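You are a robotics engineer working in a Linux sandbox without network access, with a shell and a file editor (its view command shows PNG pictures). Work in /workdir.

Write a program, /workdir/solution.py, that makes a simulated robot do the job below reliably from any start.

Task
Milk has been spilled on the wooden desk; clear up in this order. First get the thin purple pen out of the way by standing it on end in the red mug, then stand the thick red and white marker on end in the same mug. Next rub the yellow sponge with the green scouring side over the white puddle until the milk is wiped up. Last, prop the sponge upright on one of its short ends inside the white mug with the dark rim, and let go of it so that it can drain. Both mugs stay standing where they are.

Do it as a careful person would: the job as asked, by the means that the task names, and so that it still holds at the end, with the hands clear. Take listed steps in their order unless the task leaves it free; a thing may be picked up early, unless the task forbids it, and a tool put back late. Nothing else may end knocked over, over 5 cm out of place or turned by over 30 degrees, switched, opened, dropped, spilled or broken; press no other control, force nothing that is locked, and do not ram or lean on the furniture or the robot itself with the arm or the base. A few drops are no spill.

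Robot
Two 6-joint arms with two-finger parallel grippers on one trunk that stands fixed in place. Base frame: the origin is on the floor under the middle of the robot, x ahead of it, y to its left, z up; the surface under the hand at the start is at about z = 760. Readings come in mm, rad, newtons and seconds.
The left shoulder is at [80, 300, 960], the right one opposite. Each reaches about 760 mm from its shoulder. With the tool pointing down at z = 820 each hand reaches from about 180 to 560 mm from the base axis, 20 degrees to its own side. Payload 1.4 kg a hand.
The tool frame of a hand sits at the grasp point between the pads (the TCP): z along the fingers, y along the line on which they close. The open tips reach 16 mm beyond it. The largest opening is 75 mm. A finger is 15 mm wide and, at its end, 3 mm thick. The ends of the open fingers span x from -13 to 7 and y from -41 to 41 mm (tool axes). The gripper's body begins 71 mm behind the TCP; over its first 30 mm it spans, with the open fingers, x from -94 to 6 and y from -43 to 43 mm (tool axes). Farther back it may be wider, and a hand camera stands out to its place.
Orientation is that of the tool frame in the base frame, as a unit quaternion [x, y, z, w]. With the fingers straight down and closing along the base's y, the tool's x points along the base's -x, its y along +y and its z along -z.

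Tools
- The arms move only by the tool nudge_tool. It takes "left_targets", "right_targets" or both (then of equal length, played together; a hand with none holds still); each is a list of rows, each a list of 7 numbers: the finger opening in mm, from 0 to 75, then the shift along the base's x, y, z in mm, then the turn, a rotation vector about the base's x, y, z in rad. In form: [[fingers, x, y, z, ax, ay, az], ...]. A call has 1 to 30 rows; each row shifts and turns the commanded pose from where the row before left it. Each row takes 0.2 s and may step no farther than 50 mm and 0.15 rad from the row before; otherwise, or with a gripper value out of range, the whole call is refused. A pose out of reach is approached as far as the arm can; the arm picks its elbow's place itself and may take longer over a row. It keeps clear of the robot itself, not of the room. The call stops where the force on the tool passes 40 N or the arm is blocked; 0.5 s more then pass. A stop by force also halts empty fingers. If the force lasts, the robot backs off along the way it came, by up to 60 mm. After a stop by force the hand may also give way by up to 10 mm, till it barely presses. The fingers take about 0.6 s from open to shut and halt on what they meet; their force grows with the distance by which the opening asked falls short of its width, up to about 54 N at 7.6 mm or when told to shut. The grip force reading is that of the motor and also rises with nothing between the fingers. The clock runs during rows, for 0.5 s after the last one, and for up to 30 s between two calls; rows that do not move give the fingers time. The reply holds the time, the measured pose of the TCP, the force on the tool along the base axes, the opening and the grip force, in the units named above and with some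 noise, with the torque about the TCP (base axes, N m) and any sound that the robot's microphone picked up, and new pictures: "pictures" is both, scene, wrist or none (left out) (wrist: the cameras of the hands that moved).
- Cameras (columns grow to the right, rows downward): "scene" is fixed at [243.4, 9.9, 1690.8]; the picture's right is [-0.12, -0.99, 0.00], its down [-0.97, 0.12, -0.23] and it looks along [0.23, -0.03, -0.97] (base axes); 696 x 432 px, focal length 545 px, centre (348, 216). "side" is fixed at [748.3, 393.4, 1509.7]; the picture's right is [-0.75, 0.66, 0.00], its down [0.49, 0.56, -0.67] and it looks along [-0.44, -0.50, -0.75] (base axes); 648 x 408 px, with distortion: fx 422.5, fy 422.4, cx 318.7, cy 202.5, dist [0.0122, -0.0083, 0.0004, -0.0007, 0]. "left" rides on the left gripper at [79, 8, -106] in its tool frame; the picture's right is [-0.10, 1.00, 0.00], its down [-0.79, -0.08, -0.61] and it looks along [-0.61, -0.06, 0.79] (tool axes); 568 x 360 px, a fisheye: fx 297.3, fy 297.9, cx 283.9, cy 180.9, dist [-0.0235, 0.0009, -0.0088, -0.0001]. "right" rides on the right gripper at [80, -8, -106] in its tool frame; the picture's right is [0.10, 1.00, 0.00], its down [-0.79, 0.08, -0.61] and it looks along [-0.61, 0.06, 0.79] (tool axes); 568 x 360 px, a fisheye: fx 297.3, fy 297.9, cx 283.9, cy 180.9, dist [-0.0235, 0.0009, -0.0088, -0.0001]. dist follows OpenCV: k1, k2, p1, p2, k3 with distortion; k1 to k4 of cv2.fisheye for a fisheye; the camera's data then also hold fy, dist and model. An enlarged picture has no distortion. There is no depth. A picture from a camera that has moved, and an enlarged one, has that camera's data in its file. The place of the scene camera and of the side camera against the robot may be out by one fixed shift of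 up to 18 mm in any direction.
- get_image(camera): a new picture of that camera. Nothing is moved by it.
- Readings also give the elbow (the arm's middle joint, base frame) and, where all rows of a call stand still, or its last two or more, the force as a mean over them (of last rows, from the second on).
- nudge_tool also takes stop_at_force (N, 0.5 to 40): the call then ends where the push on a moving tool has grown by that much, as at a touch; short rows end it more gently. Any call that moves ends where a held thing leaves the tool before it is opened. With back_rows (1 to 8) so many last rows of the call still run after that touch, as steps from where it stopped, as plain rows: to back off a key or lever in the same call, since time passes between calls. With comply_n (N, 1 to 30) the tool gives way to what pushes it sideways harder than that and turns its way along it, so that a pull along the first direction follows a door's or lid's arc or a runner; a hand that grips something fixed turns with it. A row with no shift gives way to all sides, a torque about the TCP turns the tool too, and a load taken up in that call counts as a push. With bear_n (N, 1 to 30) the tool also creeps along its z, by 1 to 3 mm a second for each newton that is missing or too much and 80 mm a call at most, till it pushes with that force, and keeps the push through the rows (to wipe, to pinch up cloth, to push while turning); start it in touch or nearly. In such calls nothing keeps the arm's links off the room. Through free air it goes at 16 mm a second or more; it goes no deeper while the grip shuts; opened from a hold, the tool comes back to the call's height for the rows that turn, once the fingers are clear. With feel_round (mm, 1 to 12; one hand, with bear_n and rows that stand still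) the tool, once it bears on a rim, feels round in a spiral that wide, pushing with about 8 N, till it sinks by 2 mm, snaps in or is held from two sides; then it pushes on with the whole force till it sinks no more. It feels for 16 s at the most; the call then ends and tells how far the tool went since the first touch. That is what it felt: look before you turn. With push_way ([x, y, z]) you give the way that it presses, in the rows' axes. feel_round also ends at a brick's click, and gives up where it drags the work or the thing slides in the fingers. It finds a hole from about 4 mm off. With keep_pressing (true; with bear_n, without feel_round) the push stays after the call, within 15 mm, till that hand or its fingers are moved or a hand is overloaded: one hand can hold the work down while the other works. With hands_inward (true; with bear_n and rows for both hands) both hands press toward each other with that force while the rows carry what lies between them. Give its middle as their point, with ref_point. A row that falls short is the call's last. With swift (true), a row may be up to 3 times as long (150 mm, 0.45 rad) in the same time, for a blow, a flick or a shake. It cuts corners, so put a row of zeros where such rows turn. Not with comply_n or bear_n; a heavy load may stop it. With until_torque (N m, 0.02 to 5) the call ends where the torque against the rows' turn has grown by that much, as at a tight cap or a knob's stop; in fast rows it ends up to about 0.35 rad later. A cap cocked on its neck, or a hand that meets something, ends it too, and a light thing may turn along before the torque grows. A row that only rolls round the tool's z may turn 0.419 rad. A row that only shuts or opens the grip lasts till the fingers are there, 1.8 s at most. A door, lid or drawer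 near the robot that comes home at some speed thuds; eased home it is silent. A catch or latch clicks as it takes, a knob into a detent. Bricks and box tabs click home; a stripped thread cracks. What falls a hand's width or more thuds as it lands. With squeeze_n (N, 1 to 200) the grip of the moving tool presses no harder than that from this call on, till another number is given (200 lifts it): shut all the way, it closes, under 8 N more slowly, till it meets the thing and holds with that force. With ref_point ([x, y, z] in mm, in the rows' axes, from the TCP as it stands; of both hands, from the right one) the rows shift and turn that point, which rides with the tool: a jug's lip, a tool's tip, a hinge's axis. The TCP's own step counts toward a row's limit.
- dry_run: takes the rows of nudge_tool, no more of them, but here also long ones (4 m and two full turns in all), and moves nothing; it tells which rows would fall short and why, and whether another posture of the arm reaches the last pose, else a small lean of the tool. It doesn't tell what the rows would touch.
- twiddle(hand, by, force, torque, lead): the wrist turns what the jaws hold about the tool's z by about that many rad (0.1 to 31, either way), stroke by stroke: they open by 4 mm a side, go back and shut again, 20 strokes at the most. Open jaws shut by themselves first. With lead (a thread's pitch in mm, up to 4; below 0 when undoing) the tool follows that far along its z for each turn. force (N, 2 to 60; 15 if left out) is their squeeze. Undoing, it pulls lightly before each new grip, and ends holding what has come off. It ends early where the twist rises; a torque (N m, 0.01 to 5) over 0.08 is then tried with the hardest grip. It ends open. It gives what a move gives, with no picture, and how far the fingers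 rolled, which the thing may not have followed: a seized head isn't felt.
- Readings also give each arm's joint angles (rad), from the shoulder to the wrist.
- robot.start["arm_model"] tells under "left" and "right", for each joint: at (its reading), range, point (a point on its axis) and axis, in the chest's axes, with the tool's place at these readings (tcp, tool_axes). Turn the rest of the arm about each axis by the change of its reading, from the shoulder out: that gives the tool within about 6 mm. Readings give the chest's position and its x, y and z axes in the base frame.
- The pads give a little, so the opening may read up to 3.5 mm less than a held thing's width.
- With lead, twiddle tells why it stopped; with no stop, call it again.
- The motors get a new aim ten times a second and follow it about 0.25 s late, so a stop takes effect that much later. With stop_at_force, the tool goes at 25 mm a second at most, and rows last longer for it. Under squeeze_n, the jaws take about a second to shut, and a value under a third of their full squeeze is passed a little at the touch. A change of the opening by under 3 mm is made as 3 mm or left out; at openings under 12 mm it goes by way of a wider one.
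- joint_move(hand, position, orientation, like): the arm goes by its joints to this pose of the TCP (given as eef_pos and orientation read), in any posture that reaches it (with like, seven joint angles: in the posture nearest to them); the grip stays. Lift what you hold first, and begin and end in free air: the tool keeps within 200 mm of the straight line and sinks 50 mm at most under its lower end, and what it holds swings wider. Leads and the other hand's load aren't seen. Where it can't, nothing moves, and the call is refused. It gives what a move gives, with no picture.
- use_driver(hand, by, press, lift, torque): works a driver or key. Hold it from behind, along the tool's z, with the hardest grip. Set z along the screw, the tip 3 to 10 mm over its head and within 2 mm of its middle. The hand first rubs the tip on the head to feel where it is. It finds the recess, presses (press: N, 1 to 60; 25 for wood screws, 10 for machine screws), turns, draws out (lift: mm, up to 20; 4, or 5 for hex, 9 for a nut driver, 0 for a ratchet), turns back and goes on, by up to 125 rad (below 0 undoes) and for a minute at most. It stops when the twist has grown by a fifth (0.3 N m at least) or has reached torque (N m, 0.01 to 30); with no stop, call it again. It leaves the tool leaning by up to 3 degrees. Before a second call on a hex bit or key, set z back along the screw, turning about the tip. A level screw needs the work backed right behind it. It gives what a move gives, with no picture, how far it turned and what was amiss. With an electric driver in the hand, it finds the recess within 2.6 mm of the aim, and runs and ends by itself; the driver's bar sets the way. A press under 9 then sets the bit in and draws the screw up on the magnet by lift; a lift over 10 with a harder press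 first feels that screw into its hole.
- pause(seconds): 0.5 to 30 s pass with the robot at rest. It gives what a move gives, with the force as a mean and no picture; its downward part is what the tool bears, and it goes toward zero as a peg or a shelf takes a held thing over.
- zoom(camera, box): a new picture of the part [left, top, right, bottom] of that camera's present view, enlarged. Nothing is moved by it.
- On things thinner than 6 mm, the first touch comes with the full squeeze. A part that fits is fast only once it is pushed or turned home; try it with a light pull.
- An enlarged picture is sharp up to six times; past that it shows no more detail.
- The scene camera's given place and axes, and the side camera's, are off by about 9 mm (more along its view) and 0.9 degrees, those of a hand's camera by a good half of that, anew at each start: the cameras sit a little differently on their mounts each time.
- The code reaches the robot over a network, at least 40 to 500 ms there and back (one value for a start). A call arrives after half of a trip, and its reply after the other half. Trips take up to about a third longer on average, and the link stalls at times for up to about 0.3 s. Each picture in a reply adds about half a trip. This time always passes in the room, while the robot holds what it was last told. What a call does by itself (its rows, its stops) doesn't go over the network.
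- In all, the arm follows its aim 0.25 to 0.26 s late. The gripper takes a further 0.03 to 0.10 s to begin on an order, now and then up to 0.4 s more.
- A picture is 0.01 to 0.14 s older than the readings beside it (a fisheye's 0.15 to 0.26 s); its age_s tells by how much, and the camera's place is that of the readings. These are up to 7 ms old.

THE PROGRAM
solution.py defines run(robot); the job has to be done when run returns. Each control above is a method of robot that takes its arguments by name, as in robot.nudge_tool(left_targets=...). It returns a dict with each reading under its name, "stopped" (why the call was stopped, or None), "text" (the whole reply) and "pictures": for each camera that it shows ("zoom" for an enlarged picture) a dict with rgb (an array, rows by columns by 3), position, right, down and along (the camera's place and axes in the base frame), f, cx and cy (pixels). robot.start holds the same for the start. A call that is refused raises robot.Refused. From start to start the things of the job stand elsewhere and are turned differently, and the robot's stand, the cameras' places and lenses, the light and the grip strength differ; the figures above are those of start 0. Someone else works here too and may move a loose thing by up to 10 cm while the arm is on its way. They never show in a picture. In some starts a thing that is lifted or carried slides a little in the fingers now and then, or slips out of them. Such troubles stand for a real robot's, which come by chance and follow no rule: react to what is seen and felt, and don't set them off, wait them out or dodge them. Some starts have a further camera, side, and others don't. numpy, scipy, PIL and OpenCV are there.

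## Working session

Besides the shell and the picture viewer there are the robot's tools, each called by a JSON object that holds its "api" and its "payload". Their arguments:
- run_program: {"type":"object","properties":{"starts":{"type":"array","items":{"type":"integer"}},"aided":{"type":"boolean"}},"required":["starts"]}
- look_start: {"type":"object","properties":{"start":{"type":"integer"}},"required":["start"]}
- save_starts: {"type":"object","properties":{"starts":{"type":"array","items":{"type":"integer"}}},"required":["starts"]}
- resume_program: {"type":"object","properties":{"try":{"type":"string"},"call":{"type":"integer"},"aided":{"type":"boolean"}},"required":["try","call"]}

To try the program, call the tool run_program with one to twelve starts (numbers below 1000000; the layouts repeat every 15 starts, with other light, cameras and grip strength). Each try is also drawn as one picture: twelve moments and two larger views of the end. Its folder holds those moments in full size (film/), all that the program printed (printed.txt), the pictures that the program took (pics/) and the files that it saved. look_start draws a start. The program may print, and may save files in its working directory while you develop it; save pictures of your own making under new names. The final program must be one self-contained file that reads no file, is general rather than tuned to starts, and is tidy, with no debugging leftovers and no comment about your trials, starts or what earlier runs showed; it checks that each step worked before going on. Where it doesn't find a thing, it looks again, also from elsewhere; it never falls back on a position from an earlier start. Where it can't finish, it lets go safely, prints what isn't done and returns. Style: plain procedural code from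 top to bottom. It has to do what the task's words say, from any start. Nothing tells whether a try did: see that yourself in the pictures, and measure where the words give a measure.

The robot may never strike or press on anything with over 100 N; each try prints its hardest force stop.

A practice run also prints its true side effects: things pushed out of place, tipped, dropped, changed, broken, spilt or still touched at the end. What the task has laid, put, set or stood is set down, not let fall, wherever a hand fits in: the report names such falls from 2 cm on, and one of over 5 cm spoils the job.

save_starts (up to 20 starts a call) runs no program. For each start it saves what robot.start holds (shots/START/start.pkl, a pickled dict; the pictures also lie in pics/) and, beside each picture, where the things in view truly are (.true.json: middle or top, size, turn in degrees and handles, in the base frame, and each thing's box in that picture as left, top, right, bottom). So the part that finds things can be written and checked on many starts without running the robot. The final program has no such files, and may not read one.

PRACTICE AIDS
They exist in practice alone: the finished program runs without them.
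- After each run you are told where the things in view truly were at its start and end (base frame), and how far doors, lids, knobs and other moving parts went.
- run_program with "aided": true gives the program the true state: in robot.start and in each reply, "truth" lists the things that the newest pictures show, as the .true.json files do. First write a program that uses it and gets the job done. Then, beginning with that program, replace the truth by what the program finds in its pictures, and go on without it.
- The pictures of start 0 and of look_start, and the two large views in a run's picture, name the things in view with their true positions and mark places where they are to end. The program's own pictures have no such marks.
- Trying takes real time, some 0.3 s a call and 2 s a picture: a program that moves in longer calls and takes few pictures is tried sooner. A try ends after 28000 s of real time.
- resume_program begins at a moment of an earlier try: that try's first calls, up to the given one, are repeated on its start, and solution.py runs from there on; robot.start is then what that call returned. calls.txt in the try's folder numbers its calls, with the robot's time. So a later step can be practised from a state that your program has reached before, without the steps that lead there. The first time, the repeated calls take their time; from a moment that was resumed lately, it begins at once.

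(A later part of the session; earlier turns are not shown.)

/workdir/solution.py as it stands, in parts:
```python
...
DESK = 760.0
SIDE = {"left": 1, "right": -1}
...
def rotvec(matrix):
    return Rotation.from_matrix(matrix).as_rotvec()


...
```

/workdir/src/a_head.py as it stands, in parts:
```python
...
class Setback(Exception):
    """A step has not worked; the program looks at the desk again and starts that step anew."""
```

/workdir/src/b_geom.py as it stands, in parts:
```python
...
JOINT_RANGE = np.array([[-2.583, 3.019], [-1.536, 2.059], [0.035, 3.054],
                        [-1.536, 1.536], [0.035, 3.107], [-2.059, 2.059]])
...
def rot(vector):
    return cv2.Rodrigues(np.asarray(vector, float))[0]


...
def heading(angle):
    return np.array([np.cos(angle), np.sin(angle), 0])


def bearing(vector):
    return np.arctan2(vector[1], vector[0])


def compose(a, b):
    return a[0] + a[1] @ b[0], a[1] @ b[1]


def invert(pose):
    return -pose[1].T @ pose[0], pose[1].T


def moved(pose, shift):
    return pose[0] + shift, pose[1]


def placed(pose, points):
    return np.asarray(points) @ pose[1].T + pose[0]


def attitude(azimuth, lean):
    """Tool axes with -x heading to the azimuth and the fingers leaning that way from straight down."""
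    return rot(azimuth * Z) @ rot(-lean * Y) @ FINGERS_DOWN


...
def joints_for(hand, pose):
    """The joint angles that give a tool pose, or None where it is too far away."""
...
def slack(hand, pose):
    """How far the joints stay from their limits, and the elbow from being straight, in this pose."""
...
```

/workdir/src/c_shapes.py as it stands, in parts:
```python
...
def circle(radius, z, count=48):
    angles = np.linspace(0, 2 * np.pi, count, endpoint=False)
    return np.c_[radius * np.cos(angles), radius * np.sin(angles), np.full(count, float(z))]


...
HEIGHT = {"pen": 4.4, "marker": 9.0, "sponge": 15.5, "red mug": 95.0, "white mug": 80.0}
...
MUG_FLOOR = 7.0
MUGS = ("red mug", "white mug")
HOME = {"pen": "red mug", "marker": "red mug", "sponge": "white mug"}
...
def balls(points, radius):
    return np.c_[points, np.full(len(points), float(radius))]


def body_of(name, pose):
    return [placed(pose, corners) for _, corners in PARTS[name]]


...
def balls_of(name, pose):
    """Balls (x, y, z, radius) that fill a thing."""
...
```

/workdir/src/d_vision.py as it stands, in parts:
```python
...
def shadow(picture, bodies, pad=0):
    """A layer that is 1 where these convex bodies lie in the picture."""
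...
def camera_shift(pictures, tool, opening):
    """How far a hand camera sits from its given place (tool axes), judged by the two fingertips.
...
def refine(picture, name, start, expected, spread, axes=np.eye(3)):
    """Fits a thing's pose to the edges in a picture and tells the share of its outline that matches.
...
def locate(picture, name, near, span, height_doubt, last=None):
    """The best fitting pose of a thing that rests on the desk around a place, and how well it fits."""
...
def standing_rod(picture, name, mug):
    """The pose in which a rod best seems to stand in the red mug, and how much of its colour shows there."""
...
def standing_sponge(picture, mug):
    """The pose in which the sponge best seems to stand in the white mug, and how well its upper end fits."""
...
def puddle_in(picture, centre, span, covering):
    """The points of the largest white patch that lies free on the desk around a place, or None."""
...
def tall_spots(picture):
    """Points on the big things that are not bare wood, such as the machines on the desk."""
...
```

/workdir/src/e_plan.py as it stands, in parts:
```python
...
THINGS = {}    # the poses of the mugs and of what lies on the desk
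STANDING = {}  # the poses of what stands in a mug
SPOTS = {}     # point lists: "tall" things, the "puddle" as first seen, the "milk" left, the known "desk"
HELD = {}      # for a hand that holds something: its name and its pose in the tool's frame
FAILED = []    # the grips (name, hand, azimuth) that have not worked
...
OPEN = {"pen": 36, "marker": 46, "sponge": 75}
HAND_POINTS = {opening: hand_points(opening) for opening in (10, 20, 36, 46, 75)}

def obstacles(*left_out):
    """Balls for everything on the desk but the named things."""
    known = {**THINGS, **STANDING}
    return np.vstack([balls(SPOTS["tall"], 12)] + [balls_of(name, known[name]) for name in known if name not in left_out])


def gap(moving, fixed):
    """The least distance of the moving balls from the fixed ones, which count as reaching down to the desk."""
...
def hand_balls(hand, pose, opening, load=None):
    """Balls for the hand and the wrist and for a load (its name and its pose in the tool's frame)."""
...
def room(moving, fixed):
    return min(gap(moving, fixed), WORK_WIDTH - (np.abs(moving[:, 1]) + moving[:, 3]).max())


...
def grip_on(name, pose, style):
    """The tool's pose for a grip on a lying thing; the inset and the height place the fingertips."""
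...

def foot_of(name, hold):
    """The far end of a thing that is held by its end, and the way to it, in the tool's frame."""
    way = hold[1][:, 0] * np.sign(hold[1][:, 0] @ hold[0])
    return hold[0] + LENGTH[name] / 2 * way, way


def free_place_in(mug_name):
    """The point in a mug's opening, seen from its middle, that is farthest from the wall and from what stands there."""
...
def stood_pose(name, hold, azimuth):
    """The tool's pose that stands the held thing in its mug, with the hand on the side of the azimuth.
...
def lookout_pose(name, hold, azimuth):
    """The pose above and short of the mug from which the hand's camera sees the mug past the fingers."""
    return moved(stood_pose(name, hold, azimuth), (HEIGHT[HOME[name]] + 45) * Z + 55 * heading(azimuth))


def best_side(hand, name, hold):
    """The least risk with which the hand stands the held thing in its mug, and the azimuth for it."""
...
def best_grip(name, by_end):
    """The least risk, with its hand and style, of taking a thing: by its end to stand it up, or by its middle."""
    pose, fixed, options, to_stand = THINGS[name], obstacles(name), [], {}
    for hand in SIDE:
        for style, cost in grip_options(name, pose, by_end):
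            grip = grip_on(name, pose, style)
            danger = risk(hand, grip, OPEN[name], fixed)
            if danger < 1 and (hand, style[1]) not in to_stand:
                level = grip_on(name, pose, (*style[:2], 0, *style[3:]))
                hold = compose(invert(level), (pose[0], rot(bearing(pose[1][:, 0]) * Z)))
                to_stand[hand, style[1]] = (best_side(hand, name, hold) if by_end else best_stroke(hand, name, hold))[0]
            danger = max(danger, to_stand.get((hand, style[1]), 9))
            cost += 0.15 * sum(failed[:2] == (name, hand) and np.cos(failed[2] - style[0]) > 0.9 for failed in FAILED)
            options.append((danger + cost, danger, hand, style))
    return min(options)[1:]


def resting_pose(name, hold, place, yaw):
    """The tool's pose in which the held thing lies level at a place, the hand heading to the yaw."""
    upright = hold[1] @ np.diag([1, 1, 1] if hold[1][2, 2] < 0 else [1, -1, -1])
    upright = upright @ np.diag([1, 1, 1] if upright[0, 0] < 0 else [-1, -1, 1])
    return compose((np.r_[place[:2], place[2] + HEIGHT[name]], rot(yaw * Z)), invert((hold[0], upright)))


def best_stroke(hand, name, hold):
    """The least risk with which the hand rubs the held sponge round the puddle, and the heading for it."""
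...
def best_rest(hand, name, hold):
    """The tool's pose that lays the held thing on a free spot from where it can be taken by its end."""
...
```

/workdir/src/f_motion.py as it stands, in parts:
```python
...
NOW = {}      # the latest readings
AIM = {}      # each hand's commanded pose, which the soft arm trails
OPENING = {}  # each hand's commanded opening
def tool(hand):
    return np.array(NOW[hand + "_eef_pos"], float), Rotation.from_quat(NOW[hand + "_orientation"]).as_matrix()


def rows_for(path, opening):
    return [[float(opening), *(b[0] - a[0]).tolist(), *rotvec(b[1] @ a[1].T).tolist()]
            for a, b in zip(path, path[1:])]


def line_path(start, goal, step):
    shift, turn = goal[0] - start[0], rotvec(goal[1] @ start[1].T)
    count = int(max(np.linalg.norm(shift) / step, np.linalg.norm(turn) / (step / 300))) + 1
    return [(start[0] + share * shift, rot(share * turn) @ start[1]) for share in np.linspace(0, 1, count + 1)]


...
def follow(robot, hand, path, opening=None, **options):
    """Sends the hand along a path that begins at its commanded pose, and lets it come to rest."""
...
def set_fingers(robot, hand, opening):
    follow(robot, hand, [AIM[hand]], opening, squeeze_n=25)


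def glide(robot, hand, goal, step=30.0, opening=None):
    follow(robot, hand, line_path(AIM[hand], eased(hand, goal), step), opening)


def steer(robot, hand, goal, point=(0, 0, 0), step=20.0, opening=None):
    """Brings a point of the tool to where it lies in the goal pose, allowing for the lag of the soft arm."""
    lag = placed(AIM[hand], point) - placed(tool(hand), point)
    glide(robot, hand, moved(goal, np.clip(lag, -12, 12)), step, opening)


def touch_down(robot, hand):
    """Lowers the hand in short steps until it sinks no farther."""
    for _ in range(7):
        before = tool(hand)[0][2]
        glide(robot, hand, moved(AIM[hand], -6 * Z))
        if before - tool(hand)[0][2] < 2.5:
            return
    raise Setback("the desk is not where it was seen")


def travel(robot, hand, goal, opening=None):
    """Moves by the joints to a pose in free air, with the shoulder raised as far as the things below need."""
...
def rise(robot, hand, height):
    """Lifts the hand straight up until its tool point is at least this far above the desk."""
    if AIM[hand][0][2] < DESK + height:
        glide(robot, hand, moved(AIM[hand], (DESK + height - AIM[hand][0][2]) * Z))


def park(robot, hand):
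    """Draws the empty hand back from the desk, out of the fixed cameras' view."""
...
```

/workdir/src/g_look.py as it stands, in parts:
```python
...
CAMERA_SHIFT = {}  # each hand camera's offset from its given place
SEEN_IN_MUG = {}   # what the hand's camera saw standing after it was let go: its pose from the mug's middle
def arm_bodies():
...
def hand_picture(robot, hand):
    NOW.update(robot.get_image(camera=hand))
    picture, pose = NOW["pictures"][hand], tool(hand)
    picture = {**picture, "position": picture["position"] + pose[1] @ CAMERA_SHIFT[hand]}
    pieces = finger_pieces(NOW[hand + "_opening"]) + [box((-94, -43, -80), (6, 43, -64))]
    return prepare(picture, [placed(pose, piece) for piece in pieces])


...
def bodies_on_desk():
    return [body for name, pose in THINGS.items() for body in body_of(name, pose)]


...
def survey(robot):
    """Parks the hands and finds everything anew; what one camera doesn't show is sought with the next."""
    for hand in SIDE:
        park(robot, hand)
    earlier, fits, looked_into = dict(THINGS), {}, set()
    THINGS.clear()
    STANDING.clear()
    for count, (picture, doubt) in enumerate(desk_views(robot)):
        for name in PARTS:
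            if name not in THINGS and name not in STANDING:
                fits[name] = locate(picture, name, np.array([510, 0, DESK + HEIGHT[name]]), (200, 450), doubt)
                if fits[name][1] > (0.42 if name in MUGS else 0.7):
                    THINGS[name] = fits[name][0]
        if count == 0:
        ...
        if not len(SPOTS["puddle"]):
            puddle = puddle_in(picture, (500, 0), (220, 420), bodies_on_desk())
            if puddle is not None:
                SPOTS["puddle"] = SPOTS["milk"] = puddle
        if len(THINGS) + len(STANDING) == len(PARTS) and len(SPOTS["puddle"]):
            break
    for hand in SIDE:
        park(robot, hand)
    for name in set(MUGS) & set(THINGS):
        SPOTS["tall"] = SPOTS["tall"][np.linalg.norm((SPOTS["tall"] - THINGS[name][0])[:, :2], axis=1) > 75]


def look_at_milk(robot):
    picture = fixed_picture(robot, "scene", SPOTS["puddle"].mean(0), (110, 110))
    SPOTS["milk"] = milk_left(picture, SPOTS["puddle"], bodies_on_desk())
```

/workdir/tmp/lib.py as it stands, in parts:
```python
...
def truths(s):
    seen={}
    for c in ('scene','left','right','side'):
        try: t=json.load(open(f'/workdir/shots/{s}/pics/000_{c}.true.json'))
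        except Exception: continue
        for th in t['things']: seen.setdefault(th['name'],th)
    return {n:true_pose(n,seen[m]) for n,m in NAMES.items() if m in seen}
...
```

```bash
cd /workdir; sed -i 's/^OPEN = .*/OPEN = {"pen": 32, "marker": 42, "sponge": 75}/; s/for opening in (10, 20, 36, 46, 75)/for opening in (10, 20, 32, 44, 75)/' src/e_plan.py
cat >> src/g_look.py <<'E'
def track(picture, name, span, leeway):
    """Finds a thing anew in a hand's picture. Tells whether it was "unseen", "there" or has "moved".

    A shift within the leeway is taken for the cameras' disagreement, and all known places follow it.
    """
    expected = THINGS[name]
    pose, quality = locate(picture, name, expected[0], (span, span), 8, expected)
    if quality < 0.45:
        return "unseen"
    shift = pose[0] - expected[0]
    there = np.linalg.norm(shift[:2]) < leeway
    for table in (THINGS, STANDING):
        for other in table:
            if there or name in (other, HOME.get(other) if table is STANDING else None):
                table[other] = moved(table[other], shift)
    if there:
        SPOTS.update({kind: points + shift for kind, points in SPOTS.items()})
    if name not in MUGS:
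        THINGS[name] = pose
    return "there" if there else "moved"


def look_at_load(robot, hand):
    """Checks that the hand still holds its load and sees how it now sits in the fingers; gives the picture."""
    picture, pose = hand_picture(robot, hand), tool(hand)
    name, hold = HELD[hand]
    if not holds(hand):
        raise Setback(f"the {name} is not in the fingers")
    starts = [compose((slide * hold[1][:, 0], rot(pitch * Y)), hold)
              for pitch, slide in ((0, 0), (-0.2, 0), (0.2, 0), (-0.45, 0), (0.45, 0), (0, -12), (0, 12))]
    fits = [refine(picture, name, compose(pose, start), compose(pose, start), [6, 1, 6, 0.02, 0.15, 0.02], pose[1])
            for start in starts]
    scores = [quality - (0.08 if index else 0) for index, (_, quality) in enumerate(fits)]
    if max(scores) > 0.35:
        hold = compose(invert(pose), fits[np.argmax(scores)][0])
        HELD[hand] = name, hold
    hiding = shadow(picture, body_of(name, compose(pose, hold)), 3)
    return {**picture, "hidden": np.maximum(picture["hidden"], hiding)}


E
python - <<'E'
s=open('/workdir/src/f_motion.py').read()
s=s.replace('''def rows_for(''','''def holds(hand):
    return NOW[hand + "_grip_force"] > 1.5 and NOW[hand + "_opening"] > 4


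def rows_for(''')
s=s.replace('''    """Lowers the hand in short steps until it sinks no farther."""
    for _ in range(7):
        before = tool(hand)[0][2]
        glide(robot, hand, moved(AIM[hand], -6 * Z))
        if before - tool(hand)[0][2] < 2.5:
            return
''','''    """Lowers the hand in short steps until it sinks no farther, and leaves it resting lightly."""
    pressed = 0.0
    for _ in range(7):
        before = tool(hand)[0][2]
        glide(robot, hand, moved(AIM[hand], -6 * Z))
        sunk = before - tool(hand)[0][2]
        pressed = max(pressed + 6 - sunk, 0) if sunk < 4.5 else 0.0
        if sunk < 2.5 and pressed > 5:
            return glide(robot, hand, moved(AIM[hand], (pressed - 3) * Z))
''')
open('/workdir/src/f_motion.py','w').write(s)
E
cat > src/h_job.py <<'E'
# ---------------------------------------------------------------- the steps of the job

def pick_up(robot, name, hand, style):
    """Comes down on a lying thing in stages, looking at each, takes it and lifts it."""
    soft = name == "sponge"
    FAILED.append((name, hand, style[0]))
    travel(robot, hand, moved(grip_on(name, THINGS[name], style), 110 * Z), OPEN[name])
    found = track(hand_picture(robot, hand), name, 70, 45)
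    for height in (65, 36, 34, 34, 34) if soft else (55, 20, 18):
        if found != "there":
            raise Setback(f"the {name} is {found}")
        miss = tool(hand)[1].T @ ((grip_on(name, THINGS[name], style)[0] - tool(hand)[0]) * [1, 1, 0])
        if height in (34, 18) and abs(miss[1]) < (2 if soft else 4) and np.linalg.norm(miss) < 6:
            break
        steer(robot, hand, moved(grip_on(name, THINGS[name], style), height * Z))
        found = track(hand_picture(robot, hand), name, 30, 22)
    if found != "there":
        raise Setback(f"the {name} is {found}")
    grip = grip_on(name, THINGS[name], style)
    if room(hand_balls(hand, grip, OPEN[name]), obstacles(name)) < -2:
        raise Setback(f"there is no room for the hand at the {name}")
    steer(robot, hand, moved(grip, 0 * Z if soft else 6 * Z), step=12)
    if not soft:
        touch_down(robot, hand)
    elif track(hand_picture(robot, hand), name, 30, 8) != "there" or tool(hand)[0][2] > grip[0][2] + 12:
        raise Setback("the fingers have not come down beside the sponge")
    set_fingers(robot, hand, (47 if style[3] < 25 else 39) if soft else 0)
    if not holds(hand):
        raise Setback(f"the fingers have missed the {name}")
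    HELD[hand] = name, hold_for(name, style)
    del THINGS[name]
    rise(robot, hand, 110)
    look_at_load(robot, hand)
    FAILED.pop()


def lay_down(robot, hand):
    """Lays the held thing on a free spot of the desk and lifts the hand off it."""
    name = HELD[hand][0]
    travel(robot, hand, moved(best_rest(hand, *HELD[hand]), 85 * Z))
    look_at_load(robot, hand)
    steer(robot, hand, moved(best_rest(hand, *HELD[hand]), 10 * Z))
    touch_down(robot, hand)
    let_go(robot, hand, OPEN[name])


def let_go(robot, hand, opening):
    set_fingers(robot, hand, opening)
    HELD.pop(hand, None)
    glide(robot, hand, moved(AIM[hand], 70 * Z), 18)


def release_height(hand, name, hold, azimuth):
    """How far above the mug's floor the thing has to stay for the fingers to keep off the rim."""
    rim = balls(THINGS[HOME[name]][0] + circle(40, -2), 2)
    pose = stood_pose(name, hold, azimuth)
    for height in range(3, 60, 2):
        if all(gap(hand_balls(hand, moved(pose, height * Z), opening), rim) > 2 for opening in (OPENING[hand], OPEN[name])):
            break
    return height


def come_to_mug(robot, hand):
    """Brings the held thing upright to just over its mug's opening; gives the azimuth of the hand."""
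    name = HELD[hand][0]
    mug_name = HOME[name]
    for _ in range(3):
        danger, azimuth = best_side(hand, *HELD[hand])
        if danger > 1.3 or release_height(hand, *HELD[hand], azimuth) > 25:
            raise Setback(f"the {name} can't be stood up from this grip")
        travel(robot, hand, lookout_pose(*HELD[hand], azimuth))
        found = track(look_at_load(robot, hand), mug_name, 130, 45)
        if found == "unseen":
            raise Setback(f"the {mug_name} is unseen")
        for stage, height in enumerate((48, 12, 10, 10, 10, 10)):
            foot = foot_of(*HELD[hand])[0]
            goal = moved(stood_pose(*HELD[hand], azimuth), (HEIGHT[mug_name] - MUG_FLOOR + height) * Z)
            miss = np.linalg.norm((placed(goal, foot) - placed(tool(hand), foot))[:2])
            if found == "moved":
                break
            if stage > 1 and miss < (2 if name == "sponge" else 4) or stage == 5 and miss < 6:
                return azimuth
            steer(robot, hand, goal, foot)
            found = track(look_at_load(robot, hand), mug_name, 110, 25)
        glide(robot, hand, moved(AIM[hand], 40 * Z))
    raise Setback(f"the {name} doesn't come to lie over the {mug_name}")


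def stand_in_mug(robot, hand):
    """Lowers the held thing into its mug, lets go of it there and looks whether it stands."""
    name = HELD[hand][0]
    mug_name = HOME[name]
    azimuth = come_to_mug(robot, hand)
    for last in (False, True):
        foot, way = foot_of(*HELD[hand])
        depth = HEIGHT[mug_name] - MUG_FLOOR - release_height(hand, *HELD[hand], azimuth) if last else 18
        target = THINGS[mug_name][0][2] - depth
        glide(robot, hand, moved(AIM[hand], (target - placed(tool(hand), foot)[2]) * Z), 12)
        blocked = placed(tool(hand), foot)[2] > target + 14
        found = track(look_at_load(robot, hand), mug_name, 30, 18)
        off = np.linalg.norm((placed(tool(hand), foot_of(*HELD[hand])[0]) - THINGS[mug_name][0])[:2])
        if blocked or found == "moved" or off > 34:
            raise Setback(f"the {name} has not gone into the {mug_name}")
    let_go(robot, hand, OPEN[name])
    picture = hand_picture(robot, hand)
    track(picture, mug_name, 30, 25)
    mug = THINGS[mug_name]
    pose, shown = standing_sponge(picture, mug) if name == "sponge" else standing_rod(picture, name, mug)
    STANDING[name] = pose
    if shown > 0.45:
        SEEN_IN_MUG[name] = moved(pose, -mug[0])


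def wipe(robot, hand):
    """Sets the held sponge on the milk and rubs it round in loops, as wide as the neighbours allow."""
    name, hold = HELD[hand]
    centre, fixed = SPOTS["milk"].mean(0), obstacles()
    yaw = best_stroke(hand, name, hold)[1]
    middle = resting_pose(name, hold, centre, yaw)
    travel(robot, hand, moved(middle, 85 * Z))
    look_at_load(robot, hand)
    steer(robot, hand, moved(middle, 8 * Z))
    touch_down(robot, hand)
    pressed = np.r_[middle[0][:2], AIM[hand][0][2] - 6], middle[1]
    path = [AIM[hand], pressed, pressed, pressed]
    angles = np.arange(0, 8 * np.pi, np.pi / 8)
    for angle, widest in zip(angles, np.interp(angles, [0, 2 * np.pi, 7 * np.pi, 8 * np.pi], [12, 40, 44, 0])):
        for radius in np.linspace(widest, 0, 12):
            pose = moved(middle, radius * heading(angle))
            if slack(hand, pose) > 0.05 and room(hand_balls(hand, pose, OPENING[hand], (name, hold)), fixed) > 12:
                break
        path += line_path(path[-1], moved(pressed, radius * heading(angle)), 25)[1:]
    follow(robot, hand, path + [pressed])
    rise(robot, hand, 100)
    look_at_load(robot, hand)


def attempt(robot, name):
    """One try at the next thing to do with this thing."""
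    wiping = name == "sponge" and len(SPOTS["milk"]) > 0
    danger, hand, style = best_grip(name, by_end=not wiping)
    if wiping or danger > 0.9:
        other = best_grip(name, by_end=False)
        if min(danger, other[0]) > 1.3:
            raise Setback(f"there is no way to take the {name}")
        if wiping or other[0] < danger:
            pick_up(robot, name, *other[1:])
            if wiping:
                wipe(robot, other[1])
            return lay_down(robot, other[1])
    pick_up(robot, name, hand, style)
    stand_in_mug(robot, hand)


def recover(robot):
    """After a setback: lifts the hands out of harm's way and lays down what they still hold."""
    for hand in SIDE:
        for _ in range(3):
            try:
                if hand in HELD and holds(hand):
                    lowest = balls_of(HELD[hand][0], compose(tool(hand), HELD[hand][1]))[:, 2].min()
                    glide(robot, hand, moved(AIM[hand], max(DESK + 130 - lowest, 0) * Z))
                    lay_down(robot, hand)
                HELD.pop(hand, None)
                park(robot, hand)
                break
            except Setback as setback:
                print("Setback:", setback)


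def get_ready(robot):
    """Parks the hands and finds where their cameras sit."""
    NOW.update(robot.start)
    SPOTS.update({kind: np.zeros((0, 3)) for kind in ("tall", "puddle", "milk", "desk")})
    for hand in SIDE:
        AIM[hand], OPENING[hand] = tool(hand), 75
    for hand in SIDE:
        park(robot, hand)
        NOW.update(robot.get_image(camera=hand))
        pictures = [robot.start["pictures"][hand], NOW["pictures"][hand]]
        CAMERA_SHIFT[hand] = camera_shift(pictures, tool(hand), NOW[hand + "_opening"])


def left_to_do():
    """The steps that are not done, in their order, each with the thing that it needs."""
    steps = [("stand the pen in the red mug", "pen", "pen" in STANDING),
             ("stand the marker in the red mug", "marker", "marker" in STANDING),
             ("wipe up the milk", "sponge", len(SPOTS["puddle"]) and not len(SPOTS["milk"])),
             ("stand the sponge in the white mug", "sponge", "sponge" in STANDING)]
    return [(words, name) for words, name, done in steps if not done]


def run(robot):
    get_ready(robot)
    tries = []
    while True:
        try:
            survey(robot)
            if tries and tries[-1] == "wipe up the milk":
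                look_at_milk(robot)
            steps = left_to_do()
            if not steps or tries.count(steps[0][0]) >= 6:
                break
            words, name = steps[0]
            tries.append(words)
            if name not in THINGS or HOME[name] not in THINGS or words == "wipe up the milk" and not len(SPOTS["milk"]):
                print("Not all that is needed can be found.")
                break
            attempt(robot, name)
        except Setback as setback:
            print("Setback:", setback)
            recover(robot)
    for words, _ in left_to_do():
        print("Not done:", words)
E
python - <<'E'
s=open('/workdir/src/e_plan.py').read()
s=s.replace('''def foot_of(''','''def hold_for(name, style):
    """The pose in the tool's frame that a thing has after a grip in this style; the pads undo its roll."""
    lying = np.zeros(3), np.eye(3)
    return compose(invert(grip_on(name, lying, (0, style[1], 0, *style[3:]))), lying)


def foot_of(''')
s=s.replace('''                level = grip_on(name, pose, (*style[:2], 0, *style[3:]))
                hold = compose(invert(level), (pose[0], rot(bearing(pose[1][:, 0]) * Z)))
''','''                hold = hold_for(name, style)
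''')
open('/workdir/src/e_plan.py','w').write(s)
E
```

```text
(no output)
```

```bash
cd /workdir; df -h . | tail -1; python - <<'E'
s=open('src/g_look.py').read()
s=s.replace('''    earlier, fits, looked_into = dict(THINGS), {}, set()
''','''    SPOTS.update({kind: points - SPOTS["origin"] for kind, points in SPOTS.items()})
    fits, looked_into = {}, set()
''')
s=s.replace('''    for name in set(MUGS) & set(THINGS):
        SPOTS["tall"]''','''    places = [np.r_[pose[0][:2], DESK] for pose in THINGS.values()]
    SPOTS["desk"] = np.vstack([SPOTS["desk"], SPOTS["puddle"][::50], *places])
    for name in set(MUGS) & set(THINGS):
        SPOTS["tall"]''')
open('src/g_look.py','w').write(s)
s=open('src/h_job.py').read()
s=s.replace('''for kind in ("tall", "puddle", "milk", "desk")})''','''for kind in ("tall", "puddle", "milk", "desk")}, origin=np.zeros(3))''')
s=s.replace("    while True:\n        try:\n            survey","    for _ in range(24):\n        try:\n            survey")
open('src/h_job.py','w').write(s)
E
cat > src/z_dev.py <<'E'


# ---------------------------------------------------------------- development log
import pickle, sys, time
np.set_printoptions(precision=1, suppress=True, linewidth=200)
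LOG, MOVES = [], []
_run, _prepare, _locate, _look_at_load, _best_grip, _best_side, _rod, _sponge, _handle, _milk, _survey = (
    run, prepare, locate, look_at_load, best_grip, best_side, standing_rod, standing_sponge, with_handle, milk_left, survey)
def _where(depth=2):
    f, names = sys._getframe(depth), []
    while f and f.f_code.co_name != 'run':
        if f.f_code.co_name not in ('follow', 'call', 'attempt', '<lambda>'): names.append(f.f_code.co_name)
        f = f.f_back
    return '/'.join(names[::-1])
def prepare(picture, hiding=()):
    LOG.append({'picture': {**picture, 'rgb': cv2.imencode('.png', picture['rgb'])[1]}, 'hiding': list(hiding), 'fits': [], 'where': _where(),
                'now': {k: v for k, v in NOW.items() if k not in ('pictures', 'text', 'arm_model')}, 'held': dict(HELD), 'things': dict(THINGS), 'standing': dict(STANDING), 'spots': dict(SPOTS)})
    return _prepare(picture, hiding)
def _note(kind, name, pose, q):
    LOG[-1]['fits'].append((kind, name, pose, q)); print(f'      [{len(LOG)-1}] {kind} {name} q={q:.2f}', pose[0], 'x', pose[1][:, 0].round(2).tolist())
def locate(picture, name, *a):
    r = _locate(picture, name, *a); _note('locate', name, *r); return r
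def standing_rod(picture, name, mug):
    r = _rod(picture, name, mug); _note('standing', name, *r); return r
def standing_sponge(picture, mug):
    r = _sponge(picture, mug); _note('standing', 'sponge', *r); return r
def with_handle(picture, name, pose):
    r = _handle(picture, name, pose); LOG[-1]['handle'] = r; print('      handle', name, round(np.degrees(bearing(r[1][:, 0])))); return r
def milk_left(picture, puddle, covering):
    r = _milk(picture, puddle, covering); LOG[-1]['milk'] = r; print('      milk left', len(r) * 2.25); return r
def look_at_load(robot, hand):
    r = _look_at_load(robot, hand); name, hold = HELD[hand]; pose = compose(tool(hand), hold)
    q = refine({**r, 'hidden': _prepare({**r}, LOG[-1]['hiding'])['hidden']}, name, pose, pose, [.1, .1, .1, .001, .001, .001])[1]
    LOG[-1]['fits'].append(('held', name, pose, q)); foot, way = foot_of(name, hold)
    print(f'      [{len(LOG)-1}] held {name} q={q:.2f}', hold[0], 'foot', foot, 'pitch', round(np.degrees(np.arctan2(-way[0], way[2])), 1)); return r
def best_grip(name, by_end):
    t = time.process_time(); r = _best_grip(name, by_end)
    print('PLAN', name, 'end' if by_end else 'middle', round(r[0], 2), r[1], np.degrees(r[2][:3]), r[2][3:], 'cpu', round(time.process_time() - t, 1)); return r
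def best_side(hand, name, hold):
    r = _best_side(hand, name, hold)
    if hand in HELD: print('SIDE', name, round(r[0], 2), round(np.degrees(r[1])), 'release', release_height(hand, name, hold, r[1]), free_place_in(HOME[name]))
    return r
def survey(robot):
    _survey(robot); print('SURVEY', NOW['time'], 'lying', list(THINGS), 'standing', list(STANDING), 'puddle', len(SPOTS['puddle']) * 4, SPOTS['puddle'].mean(0) if len(SPOTS['puddle']) else None)
class _Robot:
    def __init__(self, robot): self.robot, self.start, self.Refused, self.count = robot, robot.start, robot.Refused, 0
    def __getattr__(self, name):
        def call(**k):
            r = getattr(self.robot, name)(**k); self.count += 1
            for h in SIDE:
                if h + '_targets' in k:
                    rows = np.array(k[h + '_targets']); path = sys._getframe(1).f_locals.get('path'); aim = path[-1]
                    t = np.array(r[h + '_eef_pos']), Rotation.from_quat(r[h + '_orientation']).as_matrix()
                    MOVES.append((h, path, r[h + '_joint angles'], t, _where(), dict(HELD)))
                    print(f"{self.count} t={r['time']} {h[0]} {_where()} n={len(rows)}", t[0], 'lag', t[0] - aim[0], np.degrees(rotvec(t[1] @ aim[1].T)), 'F', r[h + '_contact_force'], 'o', r[h + '_opening'], r[h + '_grip_force'], r['stopped'] or '', [l for l in r['text'].split('\n') if 'sound' in l.lower() or 'short' in l.lower()] or '')
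            if r.get('truth'): print('         truth', [(t['name'], t['centre'], t.get('tilt')) for t in r['truth'] if t['name'] in ('pen', 'marker pen', 'sponge', 'mug', 'enamel mug')])
            return r
        return call
def run(robot):
    try: _run(_Robot(robot))
    finally: pickle.dump((LOG, MOVES), open('log.pkl', 'wb')); print('END', NOW['time'], CAMERA_SHIFT)
E
cat > tmp/build.sh <<'E'
cd /workdir; if [ "$1" = final ]; then cat src/[a-y]_*.py > solution.py; else cat src/[a-z]_*.py > solution.py; fi; python -m py_compile solution.py && wc -l solution.py
E
cat > tmp/t_plan.py <<'E'
from lib import *
import time
def load(s):
    d=pickle.load(open(f'/workdir/shots/{s}/start.pkl','rb')); NOW.update(d); THINGS.clear(); STANDING.clear(); THINGS.update(truths(s))
    p=prepare(d['pictures']['scene'],arm_bodies()); off=locate(p,'sponge',THINGS['sponge'][0],(50,50),1)[0][0]-THINGS['sponge'][0]
    for n in THINGS: THINGS[n]=moved(THINGS[n],off)
    pud=puddle_in(p,(500,0),(220,420),bodies_on_desk())-off*[1,1,0]
    tall=tall_spots(p)-off*[1,1,0]; THINGS.update(truths(s))
    for n in MUGS: tall=tall[np.linalg.norm((tall-THINGS[n][0])[:,:2],axis=1)>75]
    SPOTS.update(tall=tall,puddle=pud,milk=pud,desk=np.vstack([pud[::50]]+[np.r_[q[0][:2],DESK] for q in THINGS.values()]),origin=np.zeros(3))
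def f(r): return f'{r[0]:.2f} {r[1][0]} {np.degrees(r[2][:3]).round().tolist()}'
if __name__=='__main__':
  for s in range(15):
    load(s); out=[]; t=time.time()
    for n in ('pen','marker'):
        r=best_grip(n,True); sd=best_side(r[1],n,hold_for(n,r[2])); out.append(f'{n} {f(r)} side {sd[0]:.2f} {np.degrees(sd[1]):.0f} rel {release_height(r[1],n,hold_for(n,r[2]),sd[1]) if not OPENING.update(left=10,right=10) else 0}')
        STANDING[n]=compose(stood_pose(n,hold_for(n,r[2]),sd[1]),hold_for(n,r[2])); del THINGS[n]
    r=best_grip('sponge',False); h=hold_for('sponge',r[2]); st=best_stroke(r[1],'sponge',h); out.append(f'wipe {f(r)} stroke {st[0]:.2f} {np.degrees(st[1]):.0f}')
    del THINGS['sponge']; AIM[r[1]]=resting_pose('sponge',h,SPOTS['milk'].mean(0),st[1]); rest=compose(best_rest(r[1],'sponge',h),h); THINGS['sponge']=rest
    r=best_grip('sponge',True); OPENING.update(left=48,right=48); sd=best_side(r[1],'sponge',hold_for('sponge',r[2])); out.append(f'rest {rest[0][:2]} {f(r)} side {sd[0]:.2f} {np.degrees(sd[1]):.0f} rel {release_height(r[1],"sponge",hold_for("sponge",r[2]),sd[1])}')
    print(s,' | '.join(out),round(time.time()-t,1),flush=True)
E
python tmp/t_plan.py
```

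```text
/dev/vda        252G  1.7G   80G   3% /
0 pen 0.38 l [0.0, 36.0, 0.0] side 0.38 -140 rel 3 | marker 0.80 l [64.0, 43.0, 0.0] side 0.80 -140 rel 3 | wipe 0.20 r [-1.0, 29.0, 0.0] stroke 0.00 20 | rest [440.  60.] 0.17 r [13.0, 36.0, 0.0] side 0.17 -110 rel 9 0.9
1 pen 0.42 l [1.0, 36.0, 0.0] side 0.42 -150 rel 3 | marker 0.86 l [-86.0, 36.0, 0.0] side 0.86 -150 rel 3 | wipe 0.41 r [86.0, 14.0, -11.0] stroke 0.00 20 | rest [400. -40.] 0.19 r [7.0, 43.0, 0.0] side 0.19 -120 rel 5 1.1
2 pen 1.37 r [10.0, 26.0, 0.0] side 1.37 -90 rel 3 | marker 1.04 r [4.0, 36.0, 0.0] side 1.04 -90 rel 3 | wipe 0.27 r [69.0, 14.0, -11.0] stroke 0.00 20 | rest [400. -60.] 0.25 r [5.0, 43.0, 0.0] side 0.25 -120 rel 5 1.0
3 pen 0.26 l [16.0, 36.0, 0.0] side 0.26 -140 rel 3 | marker 0.70 l [35.0, 36.0, 0.0] side 0.70 -140 rel 3 | wipe 0.02 r [0.0, 29.0, 0.0] stroke 0.01 20 | rest [400.  80.] 0.17 r [18.0, 36.0, 0.0] side 0.17 -100 rel 9 1.0
4 pen 9.00 l [122.0, 36.0, 0.0] side 9.00 0 rel 3 | marker 9.00 l [-29.0, 36.0, 0.0] side 9.00 0 rel 3 | wipe 0.04 r [4.0, 29.0, 0.0] stroke 0.01 20 | rest [ 580. -120.] 0.15 r [19.0, 36.0, 0.0] side 0.15 -120 rel 9 1.0
5 pen 0.20 l [-11.0, 36.0, 0.0] side 0.20 100 rel 3 | marker 0.74 l [81.0, 36.0, 0.0] side 0.74 100 rel 3 | wipe 0.02 r [1.0, 29.0, 0.0] stroke 0.01 0 | rest [400.  60.] 0.33 r [17.0, 43.0, 0.0] side 0.33 130 rel 5 1.1
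6 pen 0.50 l [15.0, 36.0, 0.0] side 0.50 90 rel 3 | marker 0.54 l [309.0, 36.0, 0.0] side 0.54 90 rel 3 | wipe 0.05 r [353.0, 29.0, 0.0] stroke 0.00 -20 | rest [400.  20.] 0.46 r [13.0, 43.0, 0.0] side 0.46 -110 rel 5 1.0
7 pen 0.60 l [0.0, 36.0, 0.0] side 0.60 90 rel 3 | marker 0.58 l [280.0, 36.0, 0.0] side 0.58 90 rel 3 | wipe 0.01 r [0.0, 29.0, 0.0] stroke 0.01 20 | rest [380.   0.] 0.04 r [13.0, 36.0, 0.0] side 0.04 120 rel 9 1.0
8 pen 9.00 l [5.0, 36.0, 0.0] side 9.00 0 rel 3 | marker 9.00 l [-56.0, 36.0, 0.0] side 9.00 0 rel 3 | wipe 0.05 r [113.0, 14.0, -11.0] stroke 0.01 20 | rest [440. -40.] 0.14 r [4.0, 43.0, 0.0] side 0.14 -120 rel 5 0.8
9 pen 0.29 l [3.0, 43.0, 0.0] side 0.29 -140 rel 3 | marker 0.70 l [314.0, 36.0, 0.0] side 0.70 -140 rel 3 | wipe 0.10 r [0.0, 29.0, -6.0] stroke 0.00 60 | rest [420.  60.] 0.54 r [15.0, 43.0, 0.0] side 0.54 130 rel 5 1.1
10 pen 0.28 l [355.0, 26.0, 0.0] side 0.28 -140 rel 3 | marker 0.68 l [-93.0, 36.0, 0.0] side 0.68 -140 rel 3 | wipe 0.17 r [79.0, 14.0, 0.0] stroke 0.01 20 | rest [400.  60.] 0.07 r [17.0, 36.0, 0.0] side 0.07 -100 rel 9 0.9
11 pen 0.36 l [12.0, 36.0, 0.0] side 0.36 -140 rel 3 | marker 0.64 l [275.0, 36.0, 0.0] side 0.64 -140 rel 3 | wipe 0.06 r [-1.0, 29.0, 0.0] stroke 0.00 -20 | rest [400.   0.] 0.49 r [11.0, 43.0, 0.0] side 0.49 120 rel 5 1.2
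12 pen 0.26 l [12.0, 36.0, 0.0] side 0.26 -140 rel 3 | marker 0.70 l [328.0, 36.0, 0.0] side 0.70 -140 rel 3 | wipe 0.04 r [0.0, 29.0, 0.0] stroke 0.01 20 | rest [400.  60.] 0.04 r [17.0, 36.0, 0.0] side 0.04 130 rel 9 0.9
13 pen 1.62 l [-2.0, 36.0, 0.0] side 1.62 100 rel 3 | marker 1.65 l [92.0, 26.0, 0.0] side 1.65 -140 rel 3 | wipe 0.09 r [0.0, 29.0, 0.0] stroke 0.00 20 | rest [460.  40.] 0.62 r [10.0, 43.0, 0.0] side 0.62 -110 rel 5 0.9
14 pen 0.50 l [-6.0, 36.0, 0.0] side 0.50 90 rel 3 | marker 0.54 l [333.0, 36.0, 0.0] side 0.54 90 rel 3 | wipe 0.18 r [103.0, 14.0, -6.0] stroke 0.00 40 | rest [400.   0.] 0.13 r [11.0, 36.0, 0.0] side 0.13 120 rel 9 1.1
```

```bash
cd /workdir; cat > tmp/q.py <<'E'
from t_plan import *
def margins(hand,pose):
    q=joints_for(hand,pose)
    if q is None: return -1,-1
    return min((q-JOINT_RANGE[:,0]).min(),(JOINT_RANGE[:,1]-q).min()), 516.2*(1-np.cos((q[2]-.24)/2))
for mug in ((579,20),(561,-3),(578,73),(560,114),(620,0)):
  for hand in SIDE:
    for lean in (.25,.45,.62,.75):
      hold=hold_for('pen',(0,lean,0,20,0)); foot,way=foot_of('pen',hold); out=[]
      for tilt in (0,.15,.3):
        best=(-9,)
        for az in np.radians(np.arange(-180,180,5)):
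          for ta in np.radians(np.arange(0,360,30)) if tilt else [0]:
            R=rot(tilt*heading(ta))@attitude(az,-np.arctan2(-way[0],way[2])); a=R@way
            P=(np.r_[mug,811]+44*a-R@foot,R)
            m=[margins(hand,moved(P,-a*h)) for h in (0,135)]
            j=min(x[0] for x in m); r=min(x[1] for x in m)
            best=max(best,(min(j*200,r),round(np.degrees(az)),round(np.degrees(bearing(-a))),round(j,2),round(r)))
        out.append(np.round(best,2).tolist())
      print(mug,hand,lean,out)
E
python tmp/q.py
```

```text
(579, 20) left 0.25 [[3.41, 85.0, -94.0, 0.14, 3.0], [28.5, 85.0, -180.0, 0.14, 35.0], [39.81, -140.0, 120.0, 0.25, 40.0]]
(579, 20) left 0.45 [[10.21, 90.0, -90.0, 0.08, 10.0], [27.42, -145.0, 120.0, 0.14, 45.0], [51.84, 85.0, 180.0, 0.26, 56.0]]
(579, 20) left 0.62 [[6.18, -150.0, -96.0, 0.05, 6.0], [33.73, -145.0, 150.0, 0.19, 34.0], [56.43, 85.0, 150.0, 0.28, 57.0]]
(579, 20) left 0.75 [[-8.37, -155.0, -101.0, -0.04, 9.0], [30.5, 90.0, 150.0, 0.17, 31.0], [58.81, 85.0, 150.0, 0.3, 59.0]]
(579, 20) right 0.25 [[-9], [17.62, 145.0, -120.0, 0.11, 18.0], [26.25, 145.0, -120.0, 0.13, 34.0]]
(579, 20) right 0.45 [[-9], [23.4, -85.0, -180.0, 0.12, 28.0], [37.65, 145.0, -120.0, 0.24, 38.0]]
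(579, 20) right 0.62 [[-9], [23.91, 150.0, -150.0, 0.12, 25.0], [40.99, 145.0, -120.0, 0.26, 41.0]]
(579, 20) right 0.75 [[-9], [13.74, 150.0, -150.0, 0.15, 14.0], [42.11, 145.0, -120.0, 0.26, 42.0]]
(561, -3) left 0.25 [[10.44, -145.0, 13.0, 0.11, 10.0], [25.62, -145.0, 90.0, 0.13, 35.0], [40.28, 80.0, -180.0, 0.29, 40.0]]
(561, -3) left 0.45 [[12.71, -150.0, -1.0, 0.06, 16.0], [33.32, -145.0, 120.0, 0.25, 33.0], [49.17, -145.0, 120.0, 0.25, 62.0]]
(561, -3) left 0.62 [[7.59, 90.0, 90.0, 0.07, 8.0], [34.76, 85.0, 150.0, 0.21, 35.0], [54.03, -145.0, 150.0, 0.27, 63.0]]
(561, -3) left 0.75 [[2.47, -155.0, -101.0, 0.03, 2.0], [31.41, -150.0, 150.0, 0.16, 36.0], [57.12, -145.0, 150.0, 0.29, 65.0]]
(561, -3) right 0.25 [[16.67, 145.0, -13.0, 0.09, 17.0], [21.75, 145.0, -90.0, 0.11, 41.0], [39.59, -80.0, 180.0, 0.28, 40.0]]
(561, -3) right 0.45 [[9.7, 150.0, 1.0, 0.05, 22.0], [38.64, 145.0, -150.0, 0.23, 39.0], [47.68, -80.0, 180.0, 0.36, 48.0]]
(561, -3) right 0.62 [[7.95, -90.0, -90.0, 0.09, 8.0], [34.75, -85.0, -150.0, 0.23, 35.0], [53.31, -80.0, 180.0, 0.35, 53.0]]
(561, -3) right 0.75 [[4.15, 155.0, 101.0, 0.02, 7.0], [29.17, 150.0, -150.0, 0.15, 41.0], [54.78, 145.0, -150.0, 0.27, 70.0]]
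(578, 73) left 0.25 [[24.4, 90.0, -90.0, 0.17, 24.0], [39.15, -135.0, 120.0, 0.26, 39.0], [57.43, -135.0, 120.0, 0.3, 57.0]]
(578, 73) left 0.45 [[19.07, -140.0, -140.0, 0.18, 19.0], [49.57, 90.0, -180.0, 0.28, 50.0], [65.19, -135.0, 120.0, 0.34, 65.0]]
(578, 73) left 0.62 [[16.18, -145.0, 167.0, 0.08, 25.0], [45.53, -140.0, 150.0, 0.23, 53.0], [70.81, -135.0, 150.0, 0.38, 71.0]]
(578, 73) left 0.75 [[9.96, 100.0, -4.0, 0.05, 19.0], [43.3, -140.0, 150.0, 0.24, 43.0], [74.54, -135.0, 150.0, 0.37, 75.0]]
(578, 73) right 0.25 [[-9], [-8.93, -80.0, 180.0, -0.04, 6.0], [6.85, 150.0, -120.0, 0.03, 15.0]]
(578, 73) right 0.45 [[-9], [2.31, 155.0, -90.0, 0.01, 5.0], [21.75, -80.0, 180.0, 0.14, 22.0]]
(578, 73) right 0.62 [[-9], [6.13, -85.0, -180.0, 0.04, 6.0], [26.06, -80.0, -150.0, 0.17, 26.0]]
(578, 73) right 0.75 [[-9], [0.04, -85.0, -150.0, 0.07, 0.0], [26.36, -80.0, -150.0, 0.2, 26.0]]
(560, 114) left 0.25 [[37.18, -135.0, 45.0, 0.19, 55.0], [56.66, 90.0, -150.0, 0.29, 57.0], [72.4, 90.0, -150.0, 0.36, 76.0]]
(560, 114) left 0.45 [[39.53, 95.0, 167.0, 0.27, 40.0], [59.07, -135.0, 150.0, 0.3, 80.0], [83.58, 90.0, 180.0, 0.42, 89.0]]
(560, 114) left 0.62 [[32.89, -140.0, -81.0, 0.16, 44.0], [63.62, -135.0, 150.0, 0.32, 70.0], [91.13, -130.0, 150.0, 0.48, 91.0]]
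(560, 114) left 0.75 [[31.92, 100.0, -4.0, 0.16, 33.0], [62.26, -135.0, 150.0, 0.32, 62.0], [90.02, -130.0, 150.0, 0.45, 94.0]]
(560, 114) right 0.25 [[-9], [-9], [2.65, -75.0, 180.0, 0.06, 3.0]]
(560, 114) right 0.45 [[-9], [-2.35, -80.0, -180.0, -0.01, 5.0], [13.08, 155.0, -120.0, 0.13, 13.0]]
(560, 114) right 0.62 [[-9], [-9], [14.77, 155.0, -120.0, 0.19, 15.0]]
(560, 114) right 0.75 [[-9], [-5.79, -85.0, -150.0, -0.03, 6.0], [18.48, -80.0, -150.0, 0.09, 32.0]]
(620, 0) left 0.25 [[-9], [-9], [10.29, 85.0, -180.0, 0.11, 10.0]]
(620, 0) left 0.45 [[-9], [10.08, -145.0, 150.0, 0.06, 10.0], [20.44, -145.0, 120.0, 0.1, 31.0]]
(620, 0) left 0.62 [[-9], [2.34, -150.0, 120.0, 0.01, 15.0], [30.01, -145.0, 120.0, 0.15, 32.0]]
(620, 0) left 0.75 [[-9], [6.61, -150.0, 150.0, 0.04, 7.0], [32.67, -145.0, 150.0, 0.17, 33.0]]
(620, 0) right 0.25 [[-9], [-9], [10.29, -85.0, 180.0, 0.11, 10.0]]
(620, 0) right 0.45 [[-9], [10.08, 145.0, -150.0, 0.06, 10.0], [20.44, 145.0, -120.0, 0.1, 31.0]]
(620, 0) right 0.62 [[-9], [2.34, 150.0, -120.0, 0.01, 15.0], [30.01, 145.0, -120.0, 0.15, 32.0]]
(620, 0) right 0.75 [[-9], [6.61, 150.0, -150.0, 0.04, 7.0], [32.67, 145.0, -150.0, 0.17, 33.0]]
```

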